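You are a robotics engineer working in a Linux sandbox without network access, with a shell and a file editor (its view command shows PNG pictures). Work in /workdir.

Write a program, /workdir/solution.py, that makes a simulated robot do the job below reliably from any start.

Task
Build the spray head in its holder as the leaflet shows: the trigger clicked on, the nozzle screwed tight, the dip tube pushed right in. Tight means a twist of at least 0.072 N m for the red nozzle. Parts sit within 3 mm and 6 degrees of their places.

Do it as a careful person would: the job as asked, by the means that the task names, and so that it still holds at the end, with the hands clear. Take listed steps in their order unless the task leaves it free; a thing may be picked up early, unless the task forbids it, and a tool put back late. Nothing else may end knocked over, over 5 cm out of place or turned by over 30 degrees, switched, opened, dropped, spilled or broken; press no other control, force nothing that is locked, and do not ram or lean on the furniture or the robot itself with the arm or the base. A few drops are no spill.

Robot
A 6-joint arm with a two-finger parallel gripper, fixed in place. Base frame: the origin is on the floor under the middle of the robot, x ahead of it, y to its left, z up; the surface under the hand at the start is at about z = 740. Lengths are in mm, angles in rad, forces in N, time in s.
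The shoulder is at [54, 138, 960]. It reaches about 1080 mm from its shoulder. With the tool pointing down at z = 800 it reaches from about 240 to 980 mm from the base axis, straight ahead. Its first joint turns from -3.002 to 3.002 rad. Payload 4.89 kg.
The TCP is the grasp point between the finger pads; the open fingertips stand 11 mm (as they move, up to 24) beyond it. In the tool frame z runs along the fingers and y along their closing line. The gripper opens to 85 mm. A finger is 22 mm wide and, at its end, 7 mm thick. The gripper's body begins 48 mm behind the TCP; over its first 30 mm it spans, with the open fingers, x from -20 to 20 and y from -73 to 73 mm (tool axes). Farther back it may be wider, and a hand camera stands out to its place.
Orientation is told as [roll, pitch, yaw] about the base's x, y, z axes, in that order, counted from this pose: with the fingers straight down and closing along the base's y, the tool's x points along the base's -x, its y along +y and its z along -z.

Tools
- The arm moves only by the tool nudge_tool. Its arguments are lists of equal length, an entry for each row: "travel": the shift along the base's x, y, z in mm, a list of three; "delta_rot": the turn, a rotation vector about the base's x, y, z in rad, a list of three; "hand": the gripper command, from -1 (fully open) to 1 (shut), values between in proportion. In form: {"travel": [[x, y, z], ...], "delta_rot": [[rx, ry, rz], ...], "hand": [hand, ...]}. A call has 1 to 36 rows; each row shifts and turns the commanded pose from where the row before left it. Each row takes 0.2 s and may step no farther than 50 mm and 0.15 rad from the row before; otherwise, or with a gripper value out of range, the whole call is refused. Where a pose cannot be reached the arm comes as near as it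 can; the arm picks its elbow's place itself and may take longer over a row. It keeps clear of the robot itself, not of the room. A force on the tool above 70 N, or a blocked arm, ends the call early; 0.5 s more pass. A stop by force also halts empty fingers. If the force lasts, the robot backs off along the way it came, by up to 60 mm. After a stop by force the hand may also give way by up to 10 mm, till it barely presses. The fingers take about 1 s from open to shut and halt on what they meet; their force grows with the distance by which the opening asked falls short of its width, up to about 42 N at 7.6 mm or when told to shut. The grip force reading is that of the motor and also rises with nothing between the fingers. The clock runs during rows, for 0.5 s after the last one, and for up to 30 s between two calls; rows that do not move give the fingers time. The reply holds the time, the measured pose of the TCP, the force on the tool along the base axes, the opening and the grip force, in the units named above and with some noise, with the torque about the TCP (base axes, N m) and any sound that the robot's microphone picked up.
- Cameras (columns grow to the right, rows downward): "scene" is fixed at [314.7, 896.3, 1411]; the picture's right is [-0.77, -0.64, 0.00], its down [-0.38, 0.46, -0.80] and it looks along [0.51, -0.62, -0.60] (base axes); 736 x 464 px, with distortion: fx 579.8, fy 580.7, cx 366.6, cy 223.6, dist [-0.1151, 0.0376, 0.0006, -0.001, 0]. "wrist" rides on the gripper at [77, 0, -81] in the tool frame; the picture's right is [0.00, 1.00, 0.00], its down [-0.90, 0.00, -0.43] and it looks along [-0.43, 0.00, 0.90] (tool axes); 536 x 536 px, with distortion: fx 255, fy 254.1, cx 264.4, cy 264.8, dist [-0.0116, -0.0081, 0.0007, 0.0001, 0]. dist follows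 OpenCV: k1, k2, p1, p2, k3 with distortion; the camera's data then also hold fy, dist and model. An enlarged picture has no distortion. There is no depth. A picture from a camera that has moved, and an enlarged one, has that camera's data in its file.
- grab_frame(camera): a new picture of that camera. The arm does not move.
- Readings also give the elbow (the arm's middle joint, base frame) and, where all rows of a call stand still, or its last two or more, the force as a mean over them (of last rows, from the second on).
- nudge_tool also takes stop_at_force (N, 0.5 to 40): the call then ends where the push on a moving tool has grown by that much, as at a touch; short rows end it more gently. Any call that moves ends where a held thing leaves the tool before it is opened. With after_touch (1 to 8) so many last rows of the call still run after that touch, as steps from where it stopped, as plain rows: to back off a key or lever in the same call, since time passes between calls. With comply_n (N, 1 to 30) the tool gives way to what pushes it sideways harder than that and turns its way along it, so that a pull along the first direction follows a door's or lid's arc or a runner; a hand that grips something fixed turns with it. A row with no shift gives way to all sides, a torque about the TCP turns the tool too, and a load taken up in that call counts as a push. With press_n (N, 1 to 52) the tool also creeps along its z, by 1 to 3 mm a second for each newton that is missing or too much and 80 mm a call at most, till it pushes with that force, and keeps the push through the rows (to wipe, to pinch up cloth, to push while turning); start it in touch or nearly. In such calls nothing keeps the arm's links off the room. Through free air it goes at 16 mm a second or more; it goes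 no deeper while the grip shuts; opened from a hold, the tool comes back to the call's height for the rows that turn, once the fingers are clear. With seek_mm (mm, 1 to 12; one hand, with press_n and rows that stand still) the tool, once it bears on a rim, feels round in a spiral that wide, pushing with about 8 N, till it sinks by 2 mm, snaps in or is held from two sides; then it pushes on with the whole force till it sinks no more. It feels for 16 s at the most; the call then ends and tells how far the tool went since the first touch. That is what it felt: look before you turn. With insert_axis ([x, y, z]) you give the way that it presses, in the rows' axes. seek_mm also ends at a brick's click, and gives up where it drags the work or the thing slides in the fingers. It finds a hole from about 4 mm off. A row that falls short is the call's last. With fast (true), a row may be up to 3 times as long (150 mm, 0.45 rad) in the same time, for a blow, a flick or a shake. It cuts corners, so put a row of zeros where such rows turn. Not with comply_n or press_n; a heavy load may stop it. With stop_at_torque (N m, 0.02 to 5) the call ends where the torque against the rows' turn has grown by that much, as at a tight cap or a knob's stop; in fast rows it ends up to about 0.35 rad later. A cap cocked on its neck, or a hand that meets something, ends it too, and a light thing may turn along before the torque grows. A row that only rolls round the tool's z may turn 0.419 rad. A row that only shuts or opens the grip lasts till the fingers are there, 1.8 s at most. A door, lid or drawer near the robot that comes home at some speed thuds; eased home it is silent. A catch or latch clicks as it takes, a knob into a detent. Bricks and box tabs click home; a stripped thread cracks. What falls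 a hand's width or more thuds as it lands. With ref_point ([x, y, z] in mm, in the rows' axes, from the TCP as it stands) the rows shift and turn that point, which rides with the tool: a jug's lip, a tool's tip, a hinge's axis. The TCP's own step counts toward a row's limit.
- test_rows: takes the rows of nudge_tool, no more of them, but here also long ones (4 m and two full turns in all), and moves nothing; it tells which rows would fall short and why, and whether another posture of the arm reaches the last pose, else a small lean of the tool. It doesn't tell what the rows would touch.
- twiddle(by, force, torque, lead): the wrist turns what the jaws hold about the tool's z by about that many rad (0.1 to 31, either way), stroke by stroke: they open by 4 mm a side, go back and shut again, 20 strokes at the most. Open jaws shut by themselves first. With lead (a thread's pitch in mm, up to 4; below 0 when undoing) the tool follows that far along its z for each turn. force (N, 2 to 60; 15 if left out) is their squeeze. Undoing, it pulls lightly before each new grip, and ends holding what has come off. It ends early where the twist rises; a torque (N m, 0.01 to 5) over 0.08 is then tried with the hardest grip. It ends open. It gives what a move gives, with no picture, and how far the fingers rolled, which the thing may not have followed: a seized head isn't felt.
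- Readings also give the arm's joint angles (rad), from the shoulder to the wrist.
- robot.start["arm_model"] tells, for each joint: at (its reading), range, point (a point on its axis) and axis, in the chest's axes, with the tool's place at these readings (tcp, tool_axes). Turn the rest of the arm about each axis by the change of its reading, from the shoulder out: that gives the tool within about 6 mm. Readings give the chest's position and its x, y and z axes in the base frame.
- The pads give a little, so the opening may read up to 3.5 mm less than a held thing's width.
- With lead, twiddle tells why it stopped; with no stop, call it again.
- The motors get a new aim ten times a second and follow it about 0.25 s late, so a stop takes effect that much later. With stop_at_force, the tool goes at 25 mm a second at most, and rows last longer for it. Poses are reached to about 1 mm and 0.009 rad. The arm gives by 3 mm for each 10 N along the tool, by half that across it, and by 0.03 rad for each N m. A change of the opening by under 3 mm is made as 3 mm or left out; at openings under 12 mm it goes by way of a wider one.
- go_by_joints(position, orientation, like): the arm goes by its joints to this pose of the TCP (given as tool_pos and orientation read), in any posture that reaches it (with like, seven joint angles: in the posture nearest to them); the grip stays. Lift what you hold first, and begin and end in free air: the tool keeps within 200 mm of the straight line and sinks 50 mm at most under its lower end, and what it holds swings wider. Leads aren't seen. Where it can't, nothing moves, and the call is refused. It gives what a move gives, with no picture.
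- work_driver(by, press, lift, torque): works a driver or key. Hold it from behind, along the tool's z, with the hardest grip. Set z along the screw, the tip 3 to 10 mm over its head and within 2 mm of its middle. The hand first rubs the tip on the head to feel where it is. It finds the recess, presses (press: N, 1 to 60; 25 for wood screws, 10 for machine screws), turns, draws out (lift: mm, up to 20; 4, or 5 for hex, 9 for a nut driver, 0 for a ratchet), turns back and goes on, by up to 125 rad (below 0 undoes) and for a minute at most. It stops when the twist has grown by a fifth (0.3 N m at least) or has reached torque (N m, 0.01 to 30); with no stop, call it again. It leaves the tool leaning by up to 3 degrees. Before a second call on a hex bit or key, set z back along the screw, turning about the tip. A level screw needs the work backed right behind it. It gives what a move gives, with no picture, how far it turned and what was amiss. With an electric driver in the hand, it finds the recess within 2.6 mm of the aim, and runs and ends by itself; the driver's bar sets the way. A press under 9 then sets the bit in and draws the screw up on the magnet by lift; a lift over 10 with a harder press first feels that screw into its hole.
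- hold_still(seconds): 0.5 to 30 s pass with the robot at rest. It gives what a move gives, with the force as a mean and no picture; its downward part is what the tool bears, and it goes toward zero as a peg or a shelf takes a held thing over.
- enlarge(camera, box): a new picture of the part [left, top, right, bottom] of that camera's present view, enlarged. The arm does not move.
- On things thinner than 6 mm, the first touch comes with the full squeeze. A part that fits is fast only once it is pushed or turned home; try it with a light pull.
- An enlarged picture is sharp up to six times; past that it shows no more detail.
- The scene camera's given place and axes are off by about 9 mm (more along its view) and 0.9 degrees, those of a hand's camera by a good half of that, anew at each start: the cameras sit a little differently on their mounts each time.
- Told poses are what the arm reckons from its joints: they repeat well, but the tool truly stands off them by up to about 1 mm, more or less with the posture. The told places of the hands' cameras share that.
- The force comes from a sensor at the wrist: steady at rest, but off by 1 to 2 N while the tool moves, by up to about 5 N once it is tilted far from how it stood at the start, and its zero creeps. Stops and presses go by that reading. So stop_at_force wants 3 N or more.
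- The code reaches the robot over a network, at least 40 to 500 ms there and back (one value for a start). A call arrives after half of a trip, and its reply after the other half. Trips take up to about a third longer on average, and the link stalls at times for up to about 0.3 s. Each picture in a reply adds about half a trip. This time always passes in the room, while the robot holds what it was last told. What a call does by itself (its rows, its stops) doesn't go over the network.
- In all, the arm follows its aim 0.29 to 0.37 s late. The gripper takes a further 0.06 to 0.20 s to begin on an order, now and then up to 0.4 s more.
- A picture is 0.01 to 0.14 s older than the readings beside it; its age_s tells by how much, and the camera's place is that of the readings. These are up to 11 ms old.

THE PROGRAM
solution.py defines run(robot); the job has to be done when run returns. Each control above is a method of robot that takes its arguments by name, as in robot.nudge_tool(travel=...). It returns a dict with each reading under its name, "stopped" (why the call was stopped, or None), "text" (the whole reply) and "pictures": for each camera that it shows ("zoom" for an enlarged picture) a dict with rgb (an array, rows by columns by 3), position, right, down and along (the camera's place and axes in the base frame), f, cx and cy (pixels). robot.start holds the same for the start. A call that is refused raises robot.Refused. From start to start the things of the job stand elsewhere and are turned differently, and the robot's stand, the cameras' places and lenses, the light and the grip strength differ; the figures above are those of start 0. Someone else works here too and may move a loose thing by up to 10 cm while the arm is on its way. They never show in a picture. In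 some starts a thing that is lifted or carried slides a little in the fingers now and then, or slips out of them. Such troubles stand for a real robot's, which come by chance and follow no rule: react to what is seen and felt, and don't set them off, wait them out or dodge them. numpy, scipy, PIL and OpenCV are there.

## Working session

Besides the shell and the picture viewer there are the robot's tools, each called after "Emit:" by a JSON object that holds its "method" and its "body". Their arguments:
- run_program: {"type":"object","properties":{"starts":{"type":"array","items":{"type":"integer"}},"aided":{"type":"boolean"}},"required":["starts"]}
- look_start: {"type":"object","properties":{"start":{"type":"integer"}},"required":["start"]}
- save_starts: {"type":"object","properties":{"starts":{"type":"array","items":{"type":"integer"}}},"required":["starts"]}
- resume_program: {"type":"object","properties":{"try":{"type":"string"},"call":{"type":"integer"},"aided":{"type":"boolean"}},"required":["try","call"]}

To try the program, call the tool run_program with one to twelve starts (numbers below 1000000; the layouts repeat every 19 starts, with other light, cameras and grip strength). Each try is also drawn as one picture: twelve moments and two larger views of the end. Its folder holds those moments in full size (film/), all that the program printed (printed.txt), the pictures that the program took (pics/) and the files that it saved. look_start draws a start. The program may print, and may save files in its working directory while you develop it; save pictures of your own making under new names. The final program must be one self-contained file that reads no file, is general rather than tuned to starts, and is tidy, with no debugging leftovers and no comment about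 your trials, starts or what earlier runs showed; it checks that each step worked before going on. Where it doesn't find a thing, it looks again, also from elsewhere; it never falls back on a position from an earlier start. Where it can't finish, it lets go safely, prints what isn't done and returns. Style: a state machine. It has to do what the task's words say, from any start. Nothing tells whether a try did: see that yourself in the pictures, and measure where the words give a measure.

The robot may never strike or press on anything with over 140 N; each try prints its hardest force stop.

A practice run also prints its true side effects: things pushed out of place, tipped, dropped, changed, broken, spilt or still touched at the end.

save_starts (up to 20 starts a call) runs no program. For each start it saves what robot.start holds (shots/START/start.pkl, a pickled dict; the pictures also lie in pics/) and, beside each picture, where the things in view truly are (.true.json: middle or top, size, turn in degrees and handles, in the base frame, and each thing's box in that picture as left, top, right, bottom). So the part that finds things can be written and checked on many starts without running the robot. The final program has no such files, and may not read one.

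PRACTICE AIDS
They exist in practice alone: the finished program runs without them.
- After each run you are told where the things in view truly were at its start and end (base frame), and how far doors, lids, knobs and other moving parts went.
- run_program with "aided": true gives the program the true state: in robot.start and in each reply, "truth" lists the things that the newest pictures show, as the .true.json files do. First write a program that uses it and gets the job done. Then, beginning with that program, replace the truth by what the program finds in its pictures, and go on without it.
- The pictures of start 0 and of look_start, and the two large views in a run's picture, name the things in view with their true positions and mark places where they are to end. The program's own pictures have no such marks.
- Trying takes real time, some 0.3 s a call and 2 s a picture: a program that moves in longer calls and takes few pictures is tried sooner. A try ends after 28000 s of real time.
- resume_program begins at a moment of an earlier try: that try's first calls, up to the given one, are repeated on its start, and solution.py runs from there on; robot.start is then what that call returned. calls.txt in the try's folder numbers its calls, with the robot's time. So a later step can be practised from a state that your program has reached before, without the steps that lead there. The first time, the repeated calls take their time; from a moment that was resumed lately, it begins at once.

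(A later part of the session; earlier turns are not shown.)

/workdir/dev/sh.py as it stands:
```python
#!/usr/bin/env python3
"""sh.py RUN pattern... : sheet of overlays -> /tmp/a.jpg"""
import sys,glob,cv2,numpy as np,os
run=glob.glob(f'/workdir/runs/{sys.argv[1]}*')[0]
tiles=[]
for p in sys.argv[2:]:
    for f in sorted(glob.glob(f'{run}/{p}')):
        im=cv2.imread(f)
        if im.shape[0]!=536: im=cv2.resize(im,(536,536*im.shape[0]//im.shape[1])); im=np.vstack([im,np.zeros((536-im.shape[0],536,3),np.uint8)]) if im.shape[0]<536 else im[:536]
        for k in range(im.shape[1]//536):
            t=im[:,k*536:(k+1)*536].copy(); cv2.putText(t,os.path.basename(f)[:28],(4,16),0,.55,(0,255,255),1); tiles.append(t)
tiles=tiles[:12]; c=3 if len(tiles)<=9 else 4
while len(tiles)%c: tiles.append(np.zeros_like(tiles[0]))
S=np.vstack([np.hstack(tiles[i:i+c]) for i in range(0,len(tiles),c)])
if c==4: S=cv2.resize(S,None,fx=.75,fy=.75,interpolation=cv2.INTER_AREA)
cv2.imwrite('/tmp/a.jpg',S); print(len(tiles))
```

Emit:
{"method": "resume_program", "body": {"try": "016_start23", "call": 249, "aided": true}}

```text
start 23: the program ran to its end; ended at 615 s after 94 calls; force stops 0; side effects: sh tube is still touched; picture: runs/019_start23/film.png
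truly, at the start (base frame, mm): spray head holder middle [620.0, 342.0, 772.0], turned 89.0 degrees; pump body middle [713.0, 656.0, 785.0], turned 51.0 degrees; steel spring middle [587.0, 94.0, 756.0], turned -96.0 degrees; blue piston middle [754.0, 179.0, 761.0], turned 113.0 degrees; orange swirl pin middle [506.0, 288.0, 759.0], turned -90.0 degrees; white dip tube middle [517.0, 158.0, 752.0], turned 175.0 degrees; green trigger middle [593.0, 599.0, 757.0], turned 132.0 degrees; red nozzle middle [722.0, 124.0, 760.0], turned 89.0 degrees
truly, at the end (base frame, mm): spray head holder middle [619.0, 313.0, 772.0], turned 90.0 degrees; pump body middle [620.0, 260.0, 811.0], turned 89.0 degrees; blue piston middle [620.0, 258.0, 821.0], turned -171.0 degrees; white dip tube middle [622.0, 375.0, 793.0], turned 89.0 degrees; green trigger middle [620.0, 266.0, 837.0], turned 88.0 degrees; red nozzle middle [619.0, 233.0, 845.0], turned 84.0 degrees; blue work board middle [620.0, 368.0, 755.0], turned -90.0 degrees; leaflet middle [925.0, 454.0, 873.0], turned -98.0 degrees
 None
[325] push out -45.301 F 22.55 [-2.2 22.6  2.8] 47.052 [619.0, 313.0, 772.0] 90.0 [620.0, 368.0, 755.0] [622.0, 360.0, 794.0] None
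[326] push out -46.506 F 23.339 [-2.7 23.4  3.3] 47.052 [619.0, 313.0, 772.0] 90.0 [620.0, 368.0, 755.0] [622.0, 360.0, 795.0] None
[327] push out -46.85 F 24.535 [-2.9 24.6  4.6] 47.052 [619.0, 313.0, 772.0] 90.0 [620.0, 368.0, 755.0] [622.0, 360.0, 795.0] None
[328] pull out -46.891 F 21.123 [-3.5 21.2  4.6] 47.052 [619.0, 313.0, 772.0] 90.0 [620.0, 368.0, 755.0] [622.0, 360.0, 795.0] None
[329] pull out -46.813 F 16.92 [-3.7 17.   3.5] 47.052 [619.0, 313.0, 772.0] 90.0 [620.0, 368.0, 755.0] [622.0, 360.0, 794.0] None
[330] pull out -46.715 F 10.938 [-2.9 11.   3. ] 47.052 [619.0, 313.0, 772.0] 90.0 [620.0, 368.0, 755.0] [622.0, 360.0, 794.0] None
[331] pull out -46.856 F 8.661 [-1.8  8.7  2.9] 47.052 [619.0, 313.0, 772.0] 90.0 [620.0, 368.0, 755.0] [622.0, 360.0, 794.0] None
[332] pull out -46.675 F 6.232 [-3.2  6.3  3.5] 47.052 [619.0, 313.0, 772.0] 90.0 [620.0, 368.0, 755.0] [622.0, 360.0, 794.0] None
[333] pull out -46.516 F 2.521 [-3.8  2.6  3.9] 47.052 [619.0, 313.0, 772.0] 90.0 [620.0, 368.0, 755.0] [622.0, 360.0, 794.0] None
[334] pull out -45.305 F -0.67 [-3.4 -0.6  2.7] 49.031 [619.0, 313.0, 772.0] 90.0 [620.0, 368.0, 755.0] [621.0, 362.0, 793.0] None
[335] pull out -43.703 F -0.845 [-2.2 -0.8  2. ] 50.031 [619.0, 313.0, 772.0] 90.0 [620.0, 368.0, 755.0] [621.0, 363.0, 793.0] None
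[336] pull out -41.594 F -0.647 [-2.3 -0.6  1. ] 52.03 [619.0, 313.0, 772.0] 90.0 [620.0, 368.0, 755.0] [621.0, 365.0, 793.0] None
[337] pull out -41.003 F -1.17 [-3.4 -1.1  2.2] 53.03 [619.0, 313.0, 772.0] 90.0 [620.0, 368.0, 755.0] [621.0, 366.0, 793.0] None
[338] pull out -39.244 F -0.86 [-2.9 -0.8  1.9] 54.051 [619.0, 313.0, 772.0] 90.0 [620.0, 368.0, 755.0] [622.0, 367.0, 793.0] None
[339] pull out -38.05 F -0.652 [-2.5 -0.6  2. ] 56.029 [619.0, 313.0, 772.0] 90.0 [620.0, 368.0, 755.0] [621.0, 369.0, 793.0] None
[340] pull out -36.045 F -1.058 [-2.8 -1.   1.7] 58.05 [619.0, 313.0, 772.0] 90.0 [620.0, 368.0, 755.0] [622.0, 371.0, 793.0] None
[341] pull out -34.587 F -0.331 [-1.5 -0.3  0.5] 59.049 [619.0, 313.0, 772.0] 90.0 [620.0, 368.0, 755.0] [622.0, 372.0, 793.0] None
[342] pull out -33.046 F -0.329 [-1.4 -0.3  1.6] 61.028 [619.0, 313.0, 772.0] 90.0 [620.0, 368.0, 755.0] [621.0, 374.0, 793.0] None
[343] pull out -31.592 F 0.077 [-1.1  0.1  0.4] 62.049 [619.0, 313.0, 772.0] 90.0 [620.0, 368.0, 755.0] [622.0, 375.0, 793.0] None
```

```bash
cd /workdir; cut -c1-190 runs/019_start23/printed.txt
```

```text
[249] STATE find tube t=452
[256] study tube [] ['0.70/-0.02/-4.4', '0.90/-0.00/1.6', '0.89/-0.00/1.6']
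[256]   levelled [593.83 152.45 753.26] x->82.5 z[-0.996  0.087 -0.004] middle [518.12 159.04 752.94] TRUE [517.0, 158.0, 752.0] yaw 175.0 tilt 0
[256] STATE plan tube t=459
[256] plan False 11 6.914 15 [501.09 160.52 773.63] x->175.0 z[ 0.004 -0.    -1.   ] 6.146 [711.53 139.5  774.92] x->-90.0 z[-0.    -0.026 -1.   ]
[256] STATE pick tube t=459
[259] confirm tube False 0.84 [-1.53 -0.25  0.  ] 0.0
[259] line up [-1.53 -0.26 -0.  ] [-0. -0.  0.]
[261] confirm tube False 0.83 [0.32 0.1  0.  ] -0.0
[261] line up [ 0.32  0.12 -0.  ] [-0. -0. -0.]
[265] gripped 5.9 32.7 [-0.5  0.  -0.1] [0.01, -0.06, 0.0]
[266] STATE put_down tube t=478
[270] in hand tube 0.68 [-0.51  0.08 -0.  ] [-0.  0. -0.]
[270] in hand tube 0.85 [-0.61  0.08  0.31] [-0.01 -0.01 -0.  ]
[270] line up [-0.07 -0.4   0.48] [-0.01 -0.01 -0.  ]
[272]   stopped: stopped in row 11: the force on the tool changed by as much as was asked; the commanded pose now lies on the row's line, as far along as the tool got
[274] put down [0.58 0.2  1.01]
[277] STATE find tube t=496
[284] study tube [] ['0.92/0.02/0.6', '0.93/0.03/0.8', '0.45/0.11/-17.5', '0.48/0.06/-10.1', '0.91/0.03/0.8']
[284]   levelled [712.81 232.73 752.53] x->-167.5 z[-0.001 -1.     0.026] middle [712.75 156.75 754.49] TRUE [711.0, 156.0, 754.0] yaw -90.0 tilt 2
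[284] STATE plan tube t=505
[284] plan True 1 6.181 15 [712.77 184.28 774.55] x->-90.0 z[-0.    -0.026 -1.   ] 6.012 [-20.77  -0.    49.  ] x->129.5 z[1. 0. 0.]
[284] STATE pick tube t=505
[287] confirm tube False 0.93 [-0.86 -0.98  0.  ] -0.001
[287] line up [-0.93 -0.98  0.  ] [ 0.  0. -0.]
[289] confirm tube False 0.92 [-0.01 -0.22  0.  ] -0.0
[289] line up [-0.02 -0.22  0.  ] [ 0.  0. -0.]
[293] gripped 5.9 32.4 [-0.5  0.2  0.2] [-0.04, -0.08, 0.0]
[294] STATE carry tube t=528
[300] in hand tube 0.75 [-0.9  -0.02 -0.  ] [ 0.  0. -0.]
[300] in hand tube 0.73 [ 0.08 -0.08  1.25] [-0.01 -0.03 -0.  ]
[300] confirm holder False 0.99 [ 0.7  -0.25 -0.  ] 0.002
[300] line up [0.55 0.66 0.  ] [-0. -0.  0.]
[302] STATE insert tube t=549
[304] insert 0 0 False out 2.507 [-2.1  1.  -0.3]
[304] STATE push_tube tube t=556
[305] slide out -1.692 F 6.37 [-1.4  6.4 -0.1] 48.01 [621.0, 342.0, 772.0] 89.0 [620.0, 370.0, 755.0] [622.0, 390.0, 790.0] None
[306] slide out -5.575 F 12.675 [-1.1 12.7  1.5] 47.031 [621.0, 339.0, 772.0] 89.0 [620.0, 370.0, 755.0] [623.0, 386.0, 791.0] None
[307] slide out -11.432 F 12.399 [ 0.1 12.4  2. ] 47.011 [621.0, 333.0, 772.0] 89.0 [620.0, 370.0, 755.0] [622.0, 380.0, 791.0] None
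[308] slide out -17.208 F 10.698 [ 0.  10.7  1.1] 48.01 [621.0, 327.0, 772.0] 89.0 [620.0, 370.0, 755.0] [622.0, 375.0, 792.0] None
[309] slide out -23.724 F 11.966 [-1.5 12.   1.1] 47.031 [621.0, 321.0, 772.0] 89.0 [620.0, 370.0, 755.0] [623.0, 368.0, 792.0] None
[310] slide out -28.786 F 13.503 [ 0.3 13.5  1.3] 47.011 [621.0, 316.0, 772.0] 89.0 [620.0, 370.0, 755.0] [622.0, 363.0, 792.0] None
[311] slide out -31.469 F 22.97 [-1.2 23.   2.7] 47.031 [619.0, 315.0, 772.0] 90.0 [620.0, 370.0, 755.0] [621.0, 362.0, 792.0] None
[312] push out -32.371 F 23.058 [-1.8 23.1  3.1] 47.031 [619.0, 315.0, 772.0] 90.0 [620.0, 370.0, 755.0] [621.0, 362.0, 792.0] None
[313] push out -33.367 F 22.458 [-1.8 22.5  3.1] 47.031 [619.0, 315.0, 772.0] 90.0 [620.0, 369.0, 755.0] [621.0, 362.0, 792.0] None
[314] push out -34.612 F 22.256 [-1.9 22.3  2.9] 47.031 [619.0, 315.0, 772.0] 90.0 [620.0, 369.0, 755.0] [621.0, 362.0, 792.0] None
[315] push out -35.316 F 22.452 [-2.1 22.5  3.1] 48.031 [619.0, 314.0, 772.0] 90.0 [620.0, 369.0, 755.0] [621.0, 362.0, 793.0] None
[316] push out -36.416 F 22.356 [-1.9 22.4  2.7] 47.031 [619.0, 314.0, 772.0] 90.0 [620.0, 369.0, 755.0] [621.0, 361.0, 793.0] None
[317] push out -37.366 F 22.752 [-2.1 22.8  2.8] 47.031 [619.0, 314.0, 772.0] 90.0 [620.0, 369.0, 755.0] [621.0, 361.0, 793.0] None
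[318] push out -38.17 F 22.645 [-2.4 22.7  3. ] 47.031 [619.0, 314.0, 772.0] 90.0 [620.0, 369.0, 755.0] [621.0, 361.0, 793.0] None
[319] push out -39.066 F 23.343 [-2.5 23.4  2.9] 47.031 [619.0, 314.0, 772.0] 90.0 [620.0, 369.0, 755.0] [621.0, 361.0, 793.0] None
[320] push out -40.166 F 22.037 [-2.8 22.1  3.1] 47.031 [619.0, 314.0, 772.0] 90.0 [620.0, 369.0, 755.0] [621.0, 361.0, 794.0] None
[321] push out -41.164 F 22.741 [-2.6 22.8  3. ] 47.031 [619.0, 314.0, 772.0] 90.0 [620.0, 369.0, 755.0] [621.0, 361.0, 794.0] None
[322] push out -42.565 F 23.037 [-2.8 23.1  2.7] 46.052 [619.0, 314.0, 772.0] 90.0 [620.0, 369.0, 755.0] [622.0, 360.0, 794.0] None
[323] push out -43.457 F 22.633 [-3.  22.7  3.7] 47.052 [619.0, 313.0, 772.0] 90.0 [620.0, 368.0, 755.0] [622.0, 360.0, 794.0] None
[324] push out -44.502 F 22.639 [-2.7 22.7  2.7] 47.052 [619.0, 313.0, 772.0] 90.0 [620.0, 368.0, 755.0] [622.0, 360.0, 794.0] None
[325] push out -45.301 F 22.55 [-2.2 22.6  2.8] 47.052 [619.0, 313.0, 772.0] 90.0 [620.0, 368.0, 755.0] [622.0, 360.0, 794.0] None
[326] push out -46.506 F 23.339 [-2.7 23.4  3.3] 47.052 [619.0, 313.0, 772.0] 90.0 [620.0, 368.0, 755.0] [622.0, 360.0, 795.0] None
[327] push out -46.85 F 24.535 [-2.9 24.6  4.6] 47.052 [619.0, 313.0, 772.0] 90.0 [620.0, 368.0, 755.0] [622.0, 360.0, 795.0] None
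[328] pull out -46.891 F 21.123 [-3.5 21.2  4.6] 47.052 [619.0, 313.0, 772.0] 90.0 [620.0, 368.0, 755.0] [622.0, 360.0, 795.0] None
[329] pull out -46.813 F 16.92 [-3.7 17.   3.5] 47.052 [619.0, 313.0, 772.0] 90.0 [620.0, 368.0, 755.0] [622.0, 360.0, 794.0] None
[330] pull out -46.715 F 10.938 [-2.9 11.   3. ] 47.052 [619.0, 313.0, 772.0] 90.0 [620.0, 368.0, 755.0] [622.0, 360.0, 794.0] None
[331] pull out -46.856 F 8.661 [-1.8  8.7  2.9] 47.052 [619.0, 313.0, 772.0] 90.0 [620.0, 368.0, 755.0] [622.0, 360.0, 794.0] None
[332] pull out -46.675 F 6.232 [-3.2  6.3  3.5] 47.052 [619.0, 313.0, 772.0] 90.0 [620.0, 368.0, 755.0] [622.0, 360.0, 794.0] None
[333] pull out -46.516 F 2.521 [-3.8  2.6  3.9] 47.052 [619.0, 313.0, 772.0] 90.0 [620.0, 368.0, 755.0] [622.0, 360.0, 794.0] None
[334] pull out -45.305 F -0.67 [-3.4 -0.6  2.7] 49.031 [619.0, 313.0, 772.0] 90.0 [620.0, 368.0, 755.0] [621.0, 362.0, 793.0] None
[335] pull out -43.703 F -0.845 [-2.2 -0.8  2. ] 50.031 [619.0, 313.0, 772.0] 90.0 [620.0, 368.0, 755.0] [621.0, 363.0, 793.0] None
[336] pull out -41.594 F -0.647 [-2.3 -0.6  1. ] 52.03 [619.0, 313.0, 772.0] 90.0 [620.0, 368.0, 755.0] [621.0, 365.0, 793.0] None
[337] pull out -41.003 F -1.17 [-3.4 -1.1  2.2] 53.03 [619.0, 313.0, 772.0] 90.0 [620.0, 368.0, 755.0] [621.0, 366.0, 793.0] None
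[338] pull out -39.244 F -0.86 [-2.9 -0.8  1.9] 54.051 [619.0, 313.0, 772.0] 90.0 [620.0, 368.0, 755.0] [622.0, 367.0, 793.0] None
[339] pull out -38.05 F -0.652 [-2.5 -0.6  2. ] 56.029 [619.0, 313.0, 772.0] 90.0 [620.0, 368.0, 755.0] [621.0, 369.0, 793.0] None
[340] pull out -36.045 F -1.058 [-2.8 -1.   1.7] 58.05 [619.0, 313.0, 772.0] 90.0 [620.0, 368.0, 755.0] [622.0, 371.0, 793.0] None
[341] pull out -34.587 F -0.331 [-1.5 -0.3  0.5] 59.049 [619.0, 313.0, 772.0] 90.0 [620.0, 368.0, 755.0] [622.0, 372.0, 793.0] None
[342] pull out -33.046 F -0.329 [-1.4 -0.3  1.6] 61.028 [619.0, 313.0, 772.0] 90.0 [620.0, 368.0, 755.0] [621.0, 374.0, 793.0] None
[343] pull out -31.592 F 0.077 [-1.1  0.1  0.4] 62.049 [619.0, 313.0, 772.0] 90.0 [620.0, 368.0, 755.0] [622.0, 375.0, 793.0] None
```

```bash
cd /workdir; grep -h "AFTER\|insert \|clicked" runs/016_start*/printed.txt | grep -v tube | cut -c1-210; python3 dev/sh.py 016_start23 'ov*afterspring*' 'ov*afterpiston*' 'ov*afterpin*' 'ov*afternozzle*'
```

```text
[44] STATE insert body t=76
[48] insert 0 0 True out 1.048 [ 0.1 -0.2  1.1]
[57] AFTER body 0.871 [-1.17 -0.07  1.04] x->-0.3 z[0.003 0.002 1.   ] TRUE [738.0, 308.0, 809.0] yaw 93.0 tilt 0 TRUE [738.0, 308.0, 809.0] yaw 93.0 tilt 0
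[93] STATE insert spring t=153
[95] insert 0 0 False out 18.284 [-0.1  0.  -0.2]
[104] AFTER spring 0.0 [0. 0. 0.] x->-19.5 z[0. 0. 1.] TRUE [740.0, 307.0, 800.0] yaw -170.0 tilt 0 TRUE [738.0, 308.0, 809.0] yaw 93.0 tilt 0
[124] STATE insert piston t=201
[127] insert 0 0 True out -0.691 [-0.5 -0.4  0.6]
[136] AFTER piston 0.655 [-0.47 -0.66  0.22] x->-5.2 z[ 0.011 -0.003  1.   ] TRUE [739.0, 307.0, 819.0] yaw -11.0 tilt 0 TRUE [738.0, 308.0, 809.0] yaw 94.0 tilt 0
[156] STATE insert trigger t=253
[161] insert 0 0 True out 1.064 [0.2 0.2 0.2]
[178] AFTER trigger 0.839 [ 0.7  -0.09 -0.33] x->-0.8 z[0.    0.001 1.   ] TRUE [738.0, 316.0, 834.0] yaw 92.0 tilt 0 TRUE [738.0, 308.0, 809.0] yaw 94.0 tilt 0
[198] STATE insert pin t=318
[201] insert 0 0 True out -0.062 [-0.3  0.   0.5]
[210] AFTER pin 0.721 [ 1.24  0.45 -0.12] x->-80.6 z[-0.008 -0.025  1.   ] TRUE [739.0, 284.0, 841.0] yaw 163.0 tilt 0 TRUE [738.0, 309.0, 809.0] yaw 94.0 tilt 0
[230] STATE insert nozzle t=366
[233] insert 0 0 True out 4.171 [-0.1  0.1  0.1]
[243] AFTER nozzle 0.641 [-0.3   0.19 -0.08] x->-78.4 z[ 0.002 -0.02   1.   ] TRUE [740.0, 284.0, 844.0] yaw 155.0 tilt 0 TRUE [738.0, 309.0, 809.0] yaw 95.0 tilt 0
[404] insert 0 0 False out 3.717 [0.7 2.1 1.3]
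[425] clicked False -11.832
[44] STATE insert body t=79
[48] insert 0 0 True out 6.224 [-0.4 -0.2  0.6]
[53] insert 0 0.7 True out 5.837 [-0.9  0.   3. ]
[58] insert 0 -0.7 True out 1.319 [-2.7  0.1  1. ]
[67] AFTER body 0.833 [ 0.55 -0.9   0.6 ] x->0.3 z[-0.002  0.004  1.   ] TRUE [620.0, 290.0, 809.0] yaw 89.0 tilt 0 TRUE [620.0, 290.0, 809.0] yaw 89.0 tilt 0
[87] STATE insert spring t=146
[89] insert 0 0 False out 17.363 [-0.7  0.3  0. ]
[98] AFTER spring 0.0 [0. 0. 0.] x->-23.0 z[ 0. -0.  1.] TRUE [621.0, 290.0, 800.0] yaw -18.0 tilt 0 TRUE [620.0, 290.0, 809.0] yaw 89.0 tilt 0
[120] STATE insert piston t=197
[123] insert 0 0 True out 0.087 [-0.8  0.4  1. ]
[132] AFTER piston 0.889 [ 0.78 -0.37  0.46] x->-6.1 z[-0.008  0.01   1.   ] TRUE [620.0, 290.0, 819.0] yaw -171.0 tilt 0 TRUE [620.0, 291.0, 809.0] yaw 89.0 tilt 0
[156] STATE insert trigger t=255
[160] insert 0 0 True out 11.531 [-0.7  0.3 -0.1]
[165] insert 0 0.7 True out 1.141 [-0.6 -0.2  3.1]
[181] AFTER trigger 0.835 [-0.18 -0.22 -0.05] x->-0.5 z[ 0.001 -0.023  1.   ] TRUE [620.0, 298.0, 834.0] yaw 88.0 tilt 0 TRUE [620.0, 291.0, 809.0] yaw 89.0 tilt 0
[203] STATE insert pin t=324
[207] insert 0 0 True out 0.142 [-0.5  0.5  1. ]
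[216] AFTER pin 0.55 [ 0.46 -0.65  0.68] x->-82.4 z[0.001 0.028 1.   ] TRUE [620.0, 266.0, 841.0] yaw -97.0 tilt 0 TRUE [620.0, 291.0, 809.0] yaw 89.0 tilt 0
[236] STATE insert nozzle t=373
[239] insert 0 0 True out 4.473 [-0.5  0.1  0.3]
[249] AFTER nozzle 0.707 [-0.03  1.03  0.55] x->-81.5 z[-0.001 -0.024  1.   ] TRUE [619.0, 266.0, 844.0] yaw 86.0 tilt 0 TRUE [619.0, 291.0, 809.0] yaw 90.0 tilt 0
[44] STATE insert body t=80
[48] insert 0 0 True out 1.0 [ 0.3 -0.1  0.6]
[57] AFTER body 0.833 [-0.09  0.81  0.47] x->-0.1 z[ 0.    -0.002  1.   ] TRUE [592.0, 321.0, 809.0] yaw 36.0 tilt 0 TRUE [592.0, 321.0, 809.0] yaw 36.0 tilt 0
[105] STATE insert spring t=174
[107] insert 0 0 False out 18.127 [ 0.  -0.4  0.4]
[116] AFTER spring 0.0 [-0. -0.  0.] x->-18.6 z[ 0. -0.  1.] TRUE [590.0, 319.0, 800.0] yaw 16.0 tilt 0 TRUE [592.0, 321.0, 809.0] yaw 36.0 tilt 0
[136] STATE insert piston t=220
[140] insert 0 0 True out 0.349 [-0.1  0.2  1.8]
[149] AFTER piston 0.731 [0.49 0.8  0.15] x->-4.2 z[-0.001 -0.012  1.   ] TRUE [591.0, 321.0, 819.0] yaw 1.0 tilt 0 TRUE [592.0, 321.0, 809.0] yaw 36.0 tilt 0
[171] STATE insert trigger t=274
[175] insert 0 0 True out 11.168 [0.2 0.1 0.9]
[180] insert 0 0.7 True out 11.568 [-0.1  0.4  0.8]
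[184] insert 0 -0.7 True out 0.67 [-0.1  0.1  0.8]
[201] AFTER trigger 0.846 [-0.61 -0.36 -0.02] x->-0.1 z[0.005 0.006 1.   ] TRUE [598.0, 324.0, 834.0] yaw 35.0 tilt 0 TRUE [591.0, 320.0, 809.0] yaw 36.0 tilt 0
[223] STATE insert pin t=348
[226] insert 0 0 True out -0.442 [0.6 0.2 1.5]
[235] AFTER pin 0.662 [-0.29  0.49  0.16] x->-17.7 z[ 0.002 -0.     1.   ] TRUE [571.0, 306.0, 841.0] yaw -42.0 tilt 0 TRUE [591.0, 320.0, 809.0] yaw 36.0 tilt 0
[257] STATE insert nozzle t=398
[261] insert 0 0 True out 4.658 [-0.3  0.   1. ]
[271] AFTER nozzle 0.679 [ 0.58 -0.25 -0.16] x->-16.9 z[ 0.013 -0.023  1.   ] TRUE [572.0, 306.0, 844.0] yaw 27.0 tilt 0 TRUE [592.0, 321.0, 809.0] yaw 37.0 tilt 0
[299] insert 0 0 False out 2.885 [ 2.4 -1.1  0.7]
[319] clicked False -11.384
12
```

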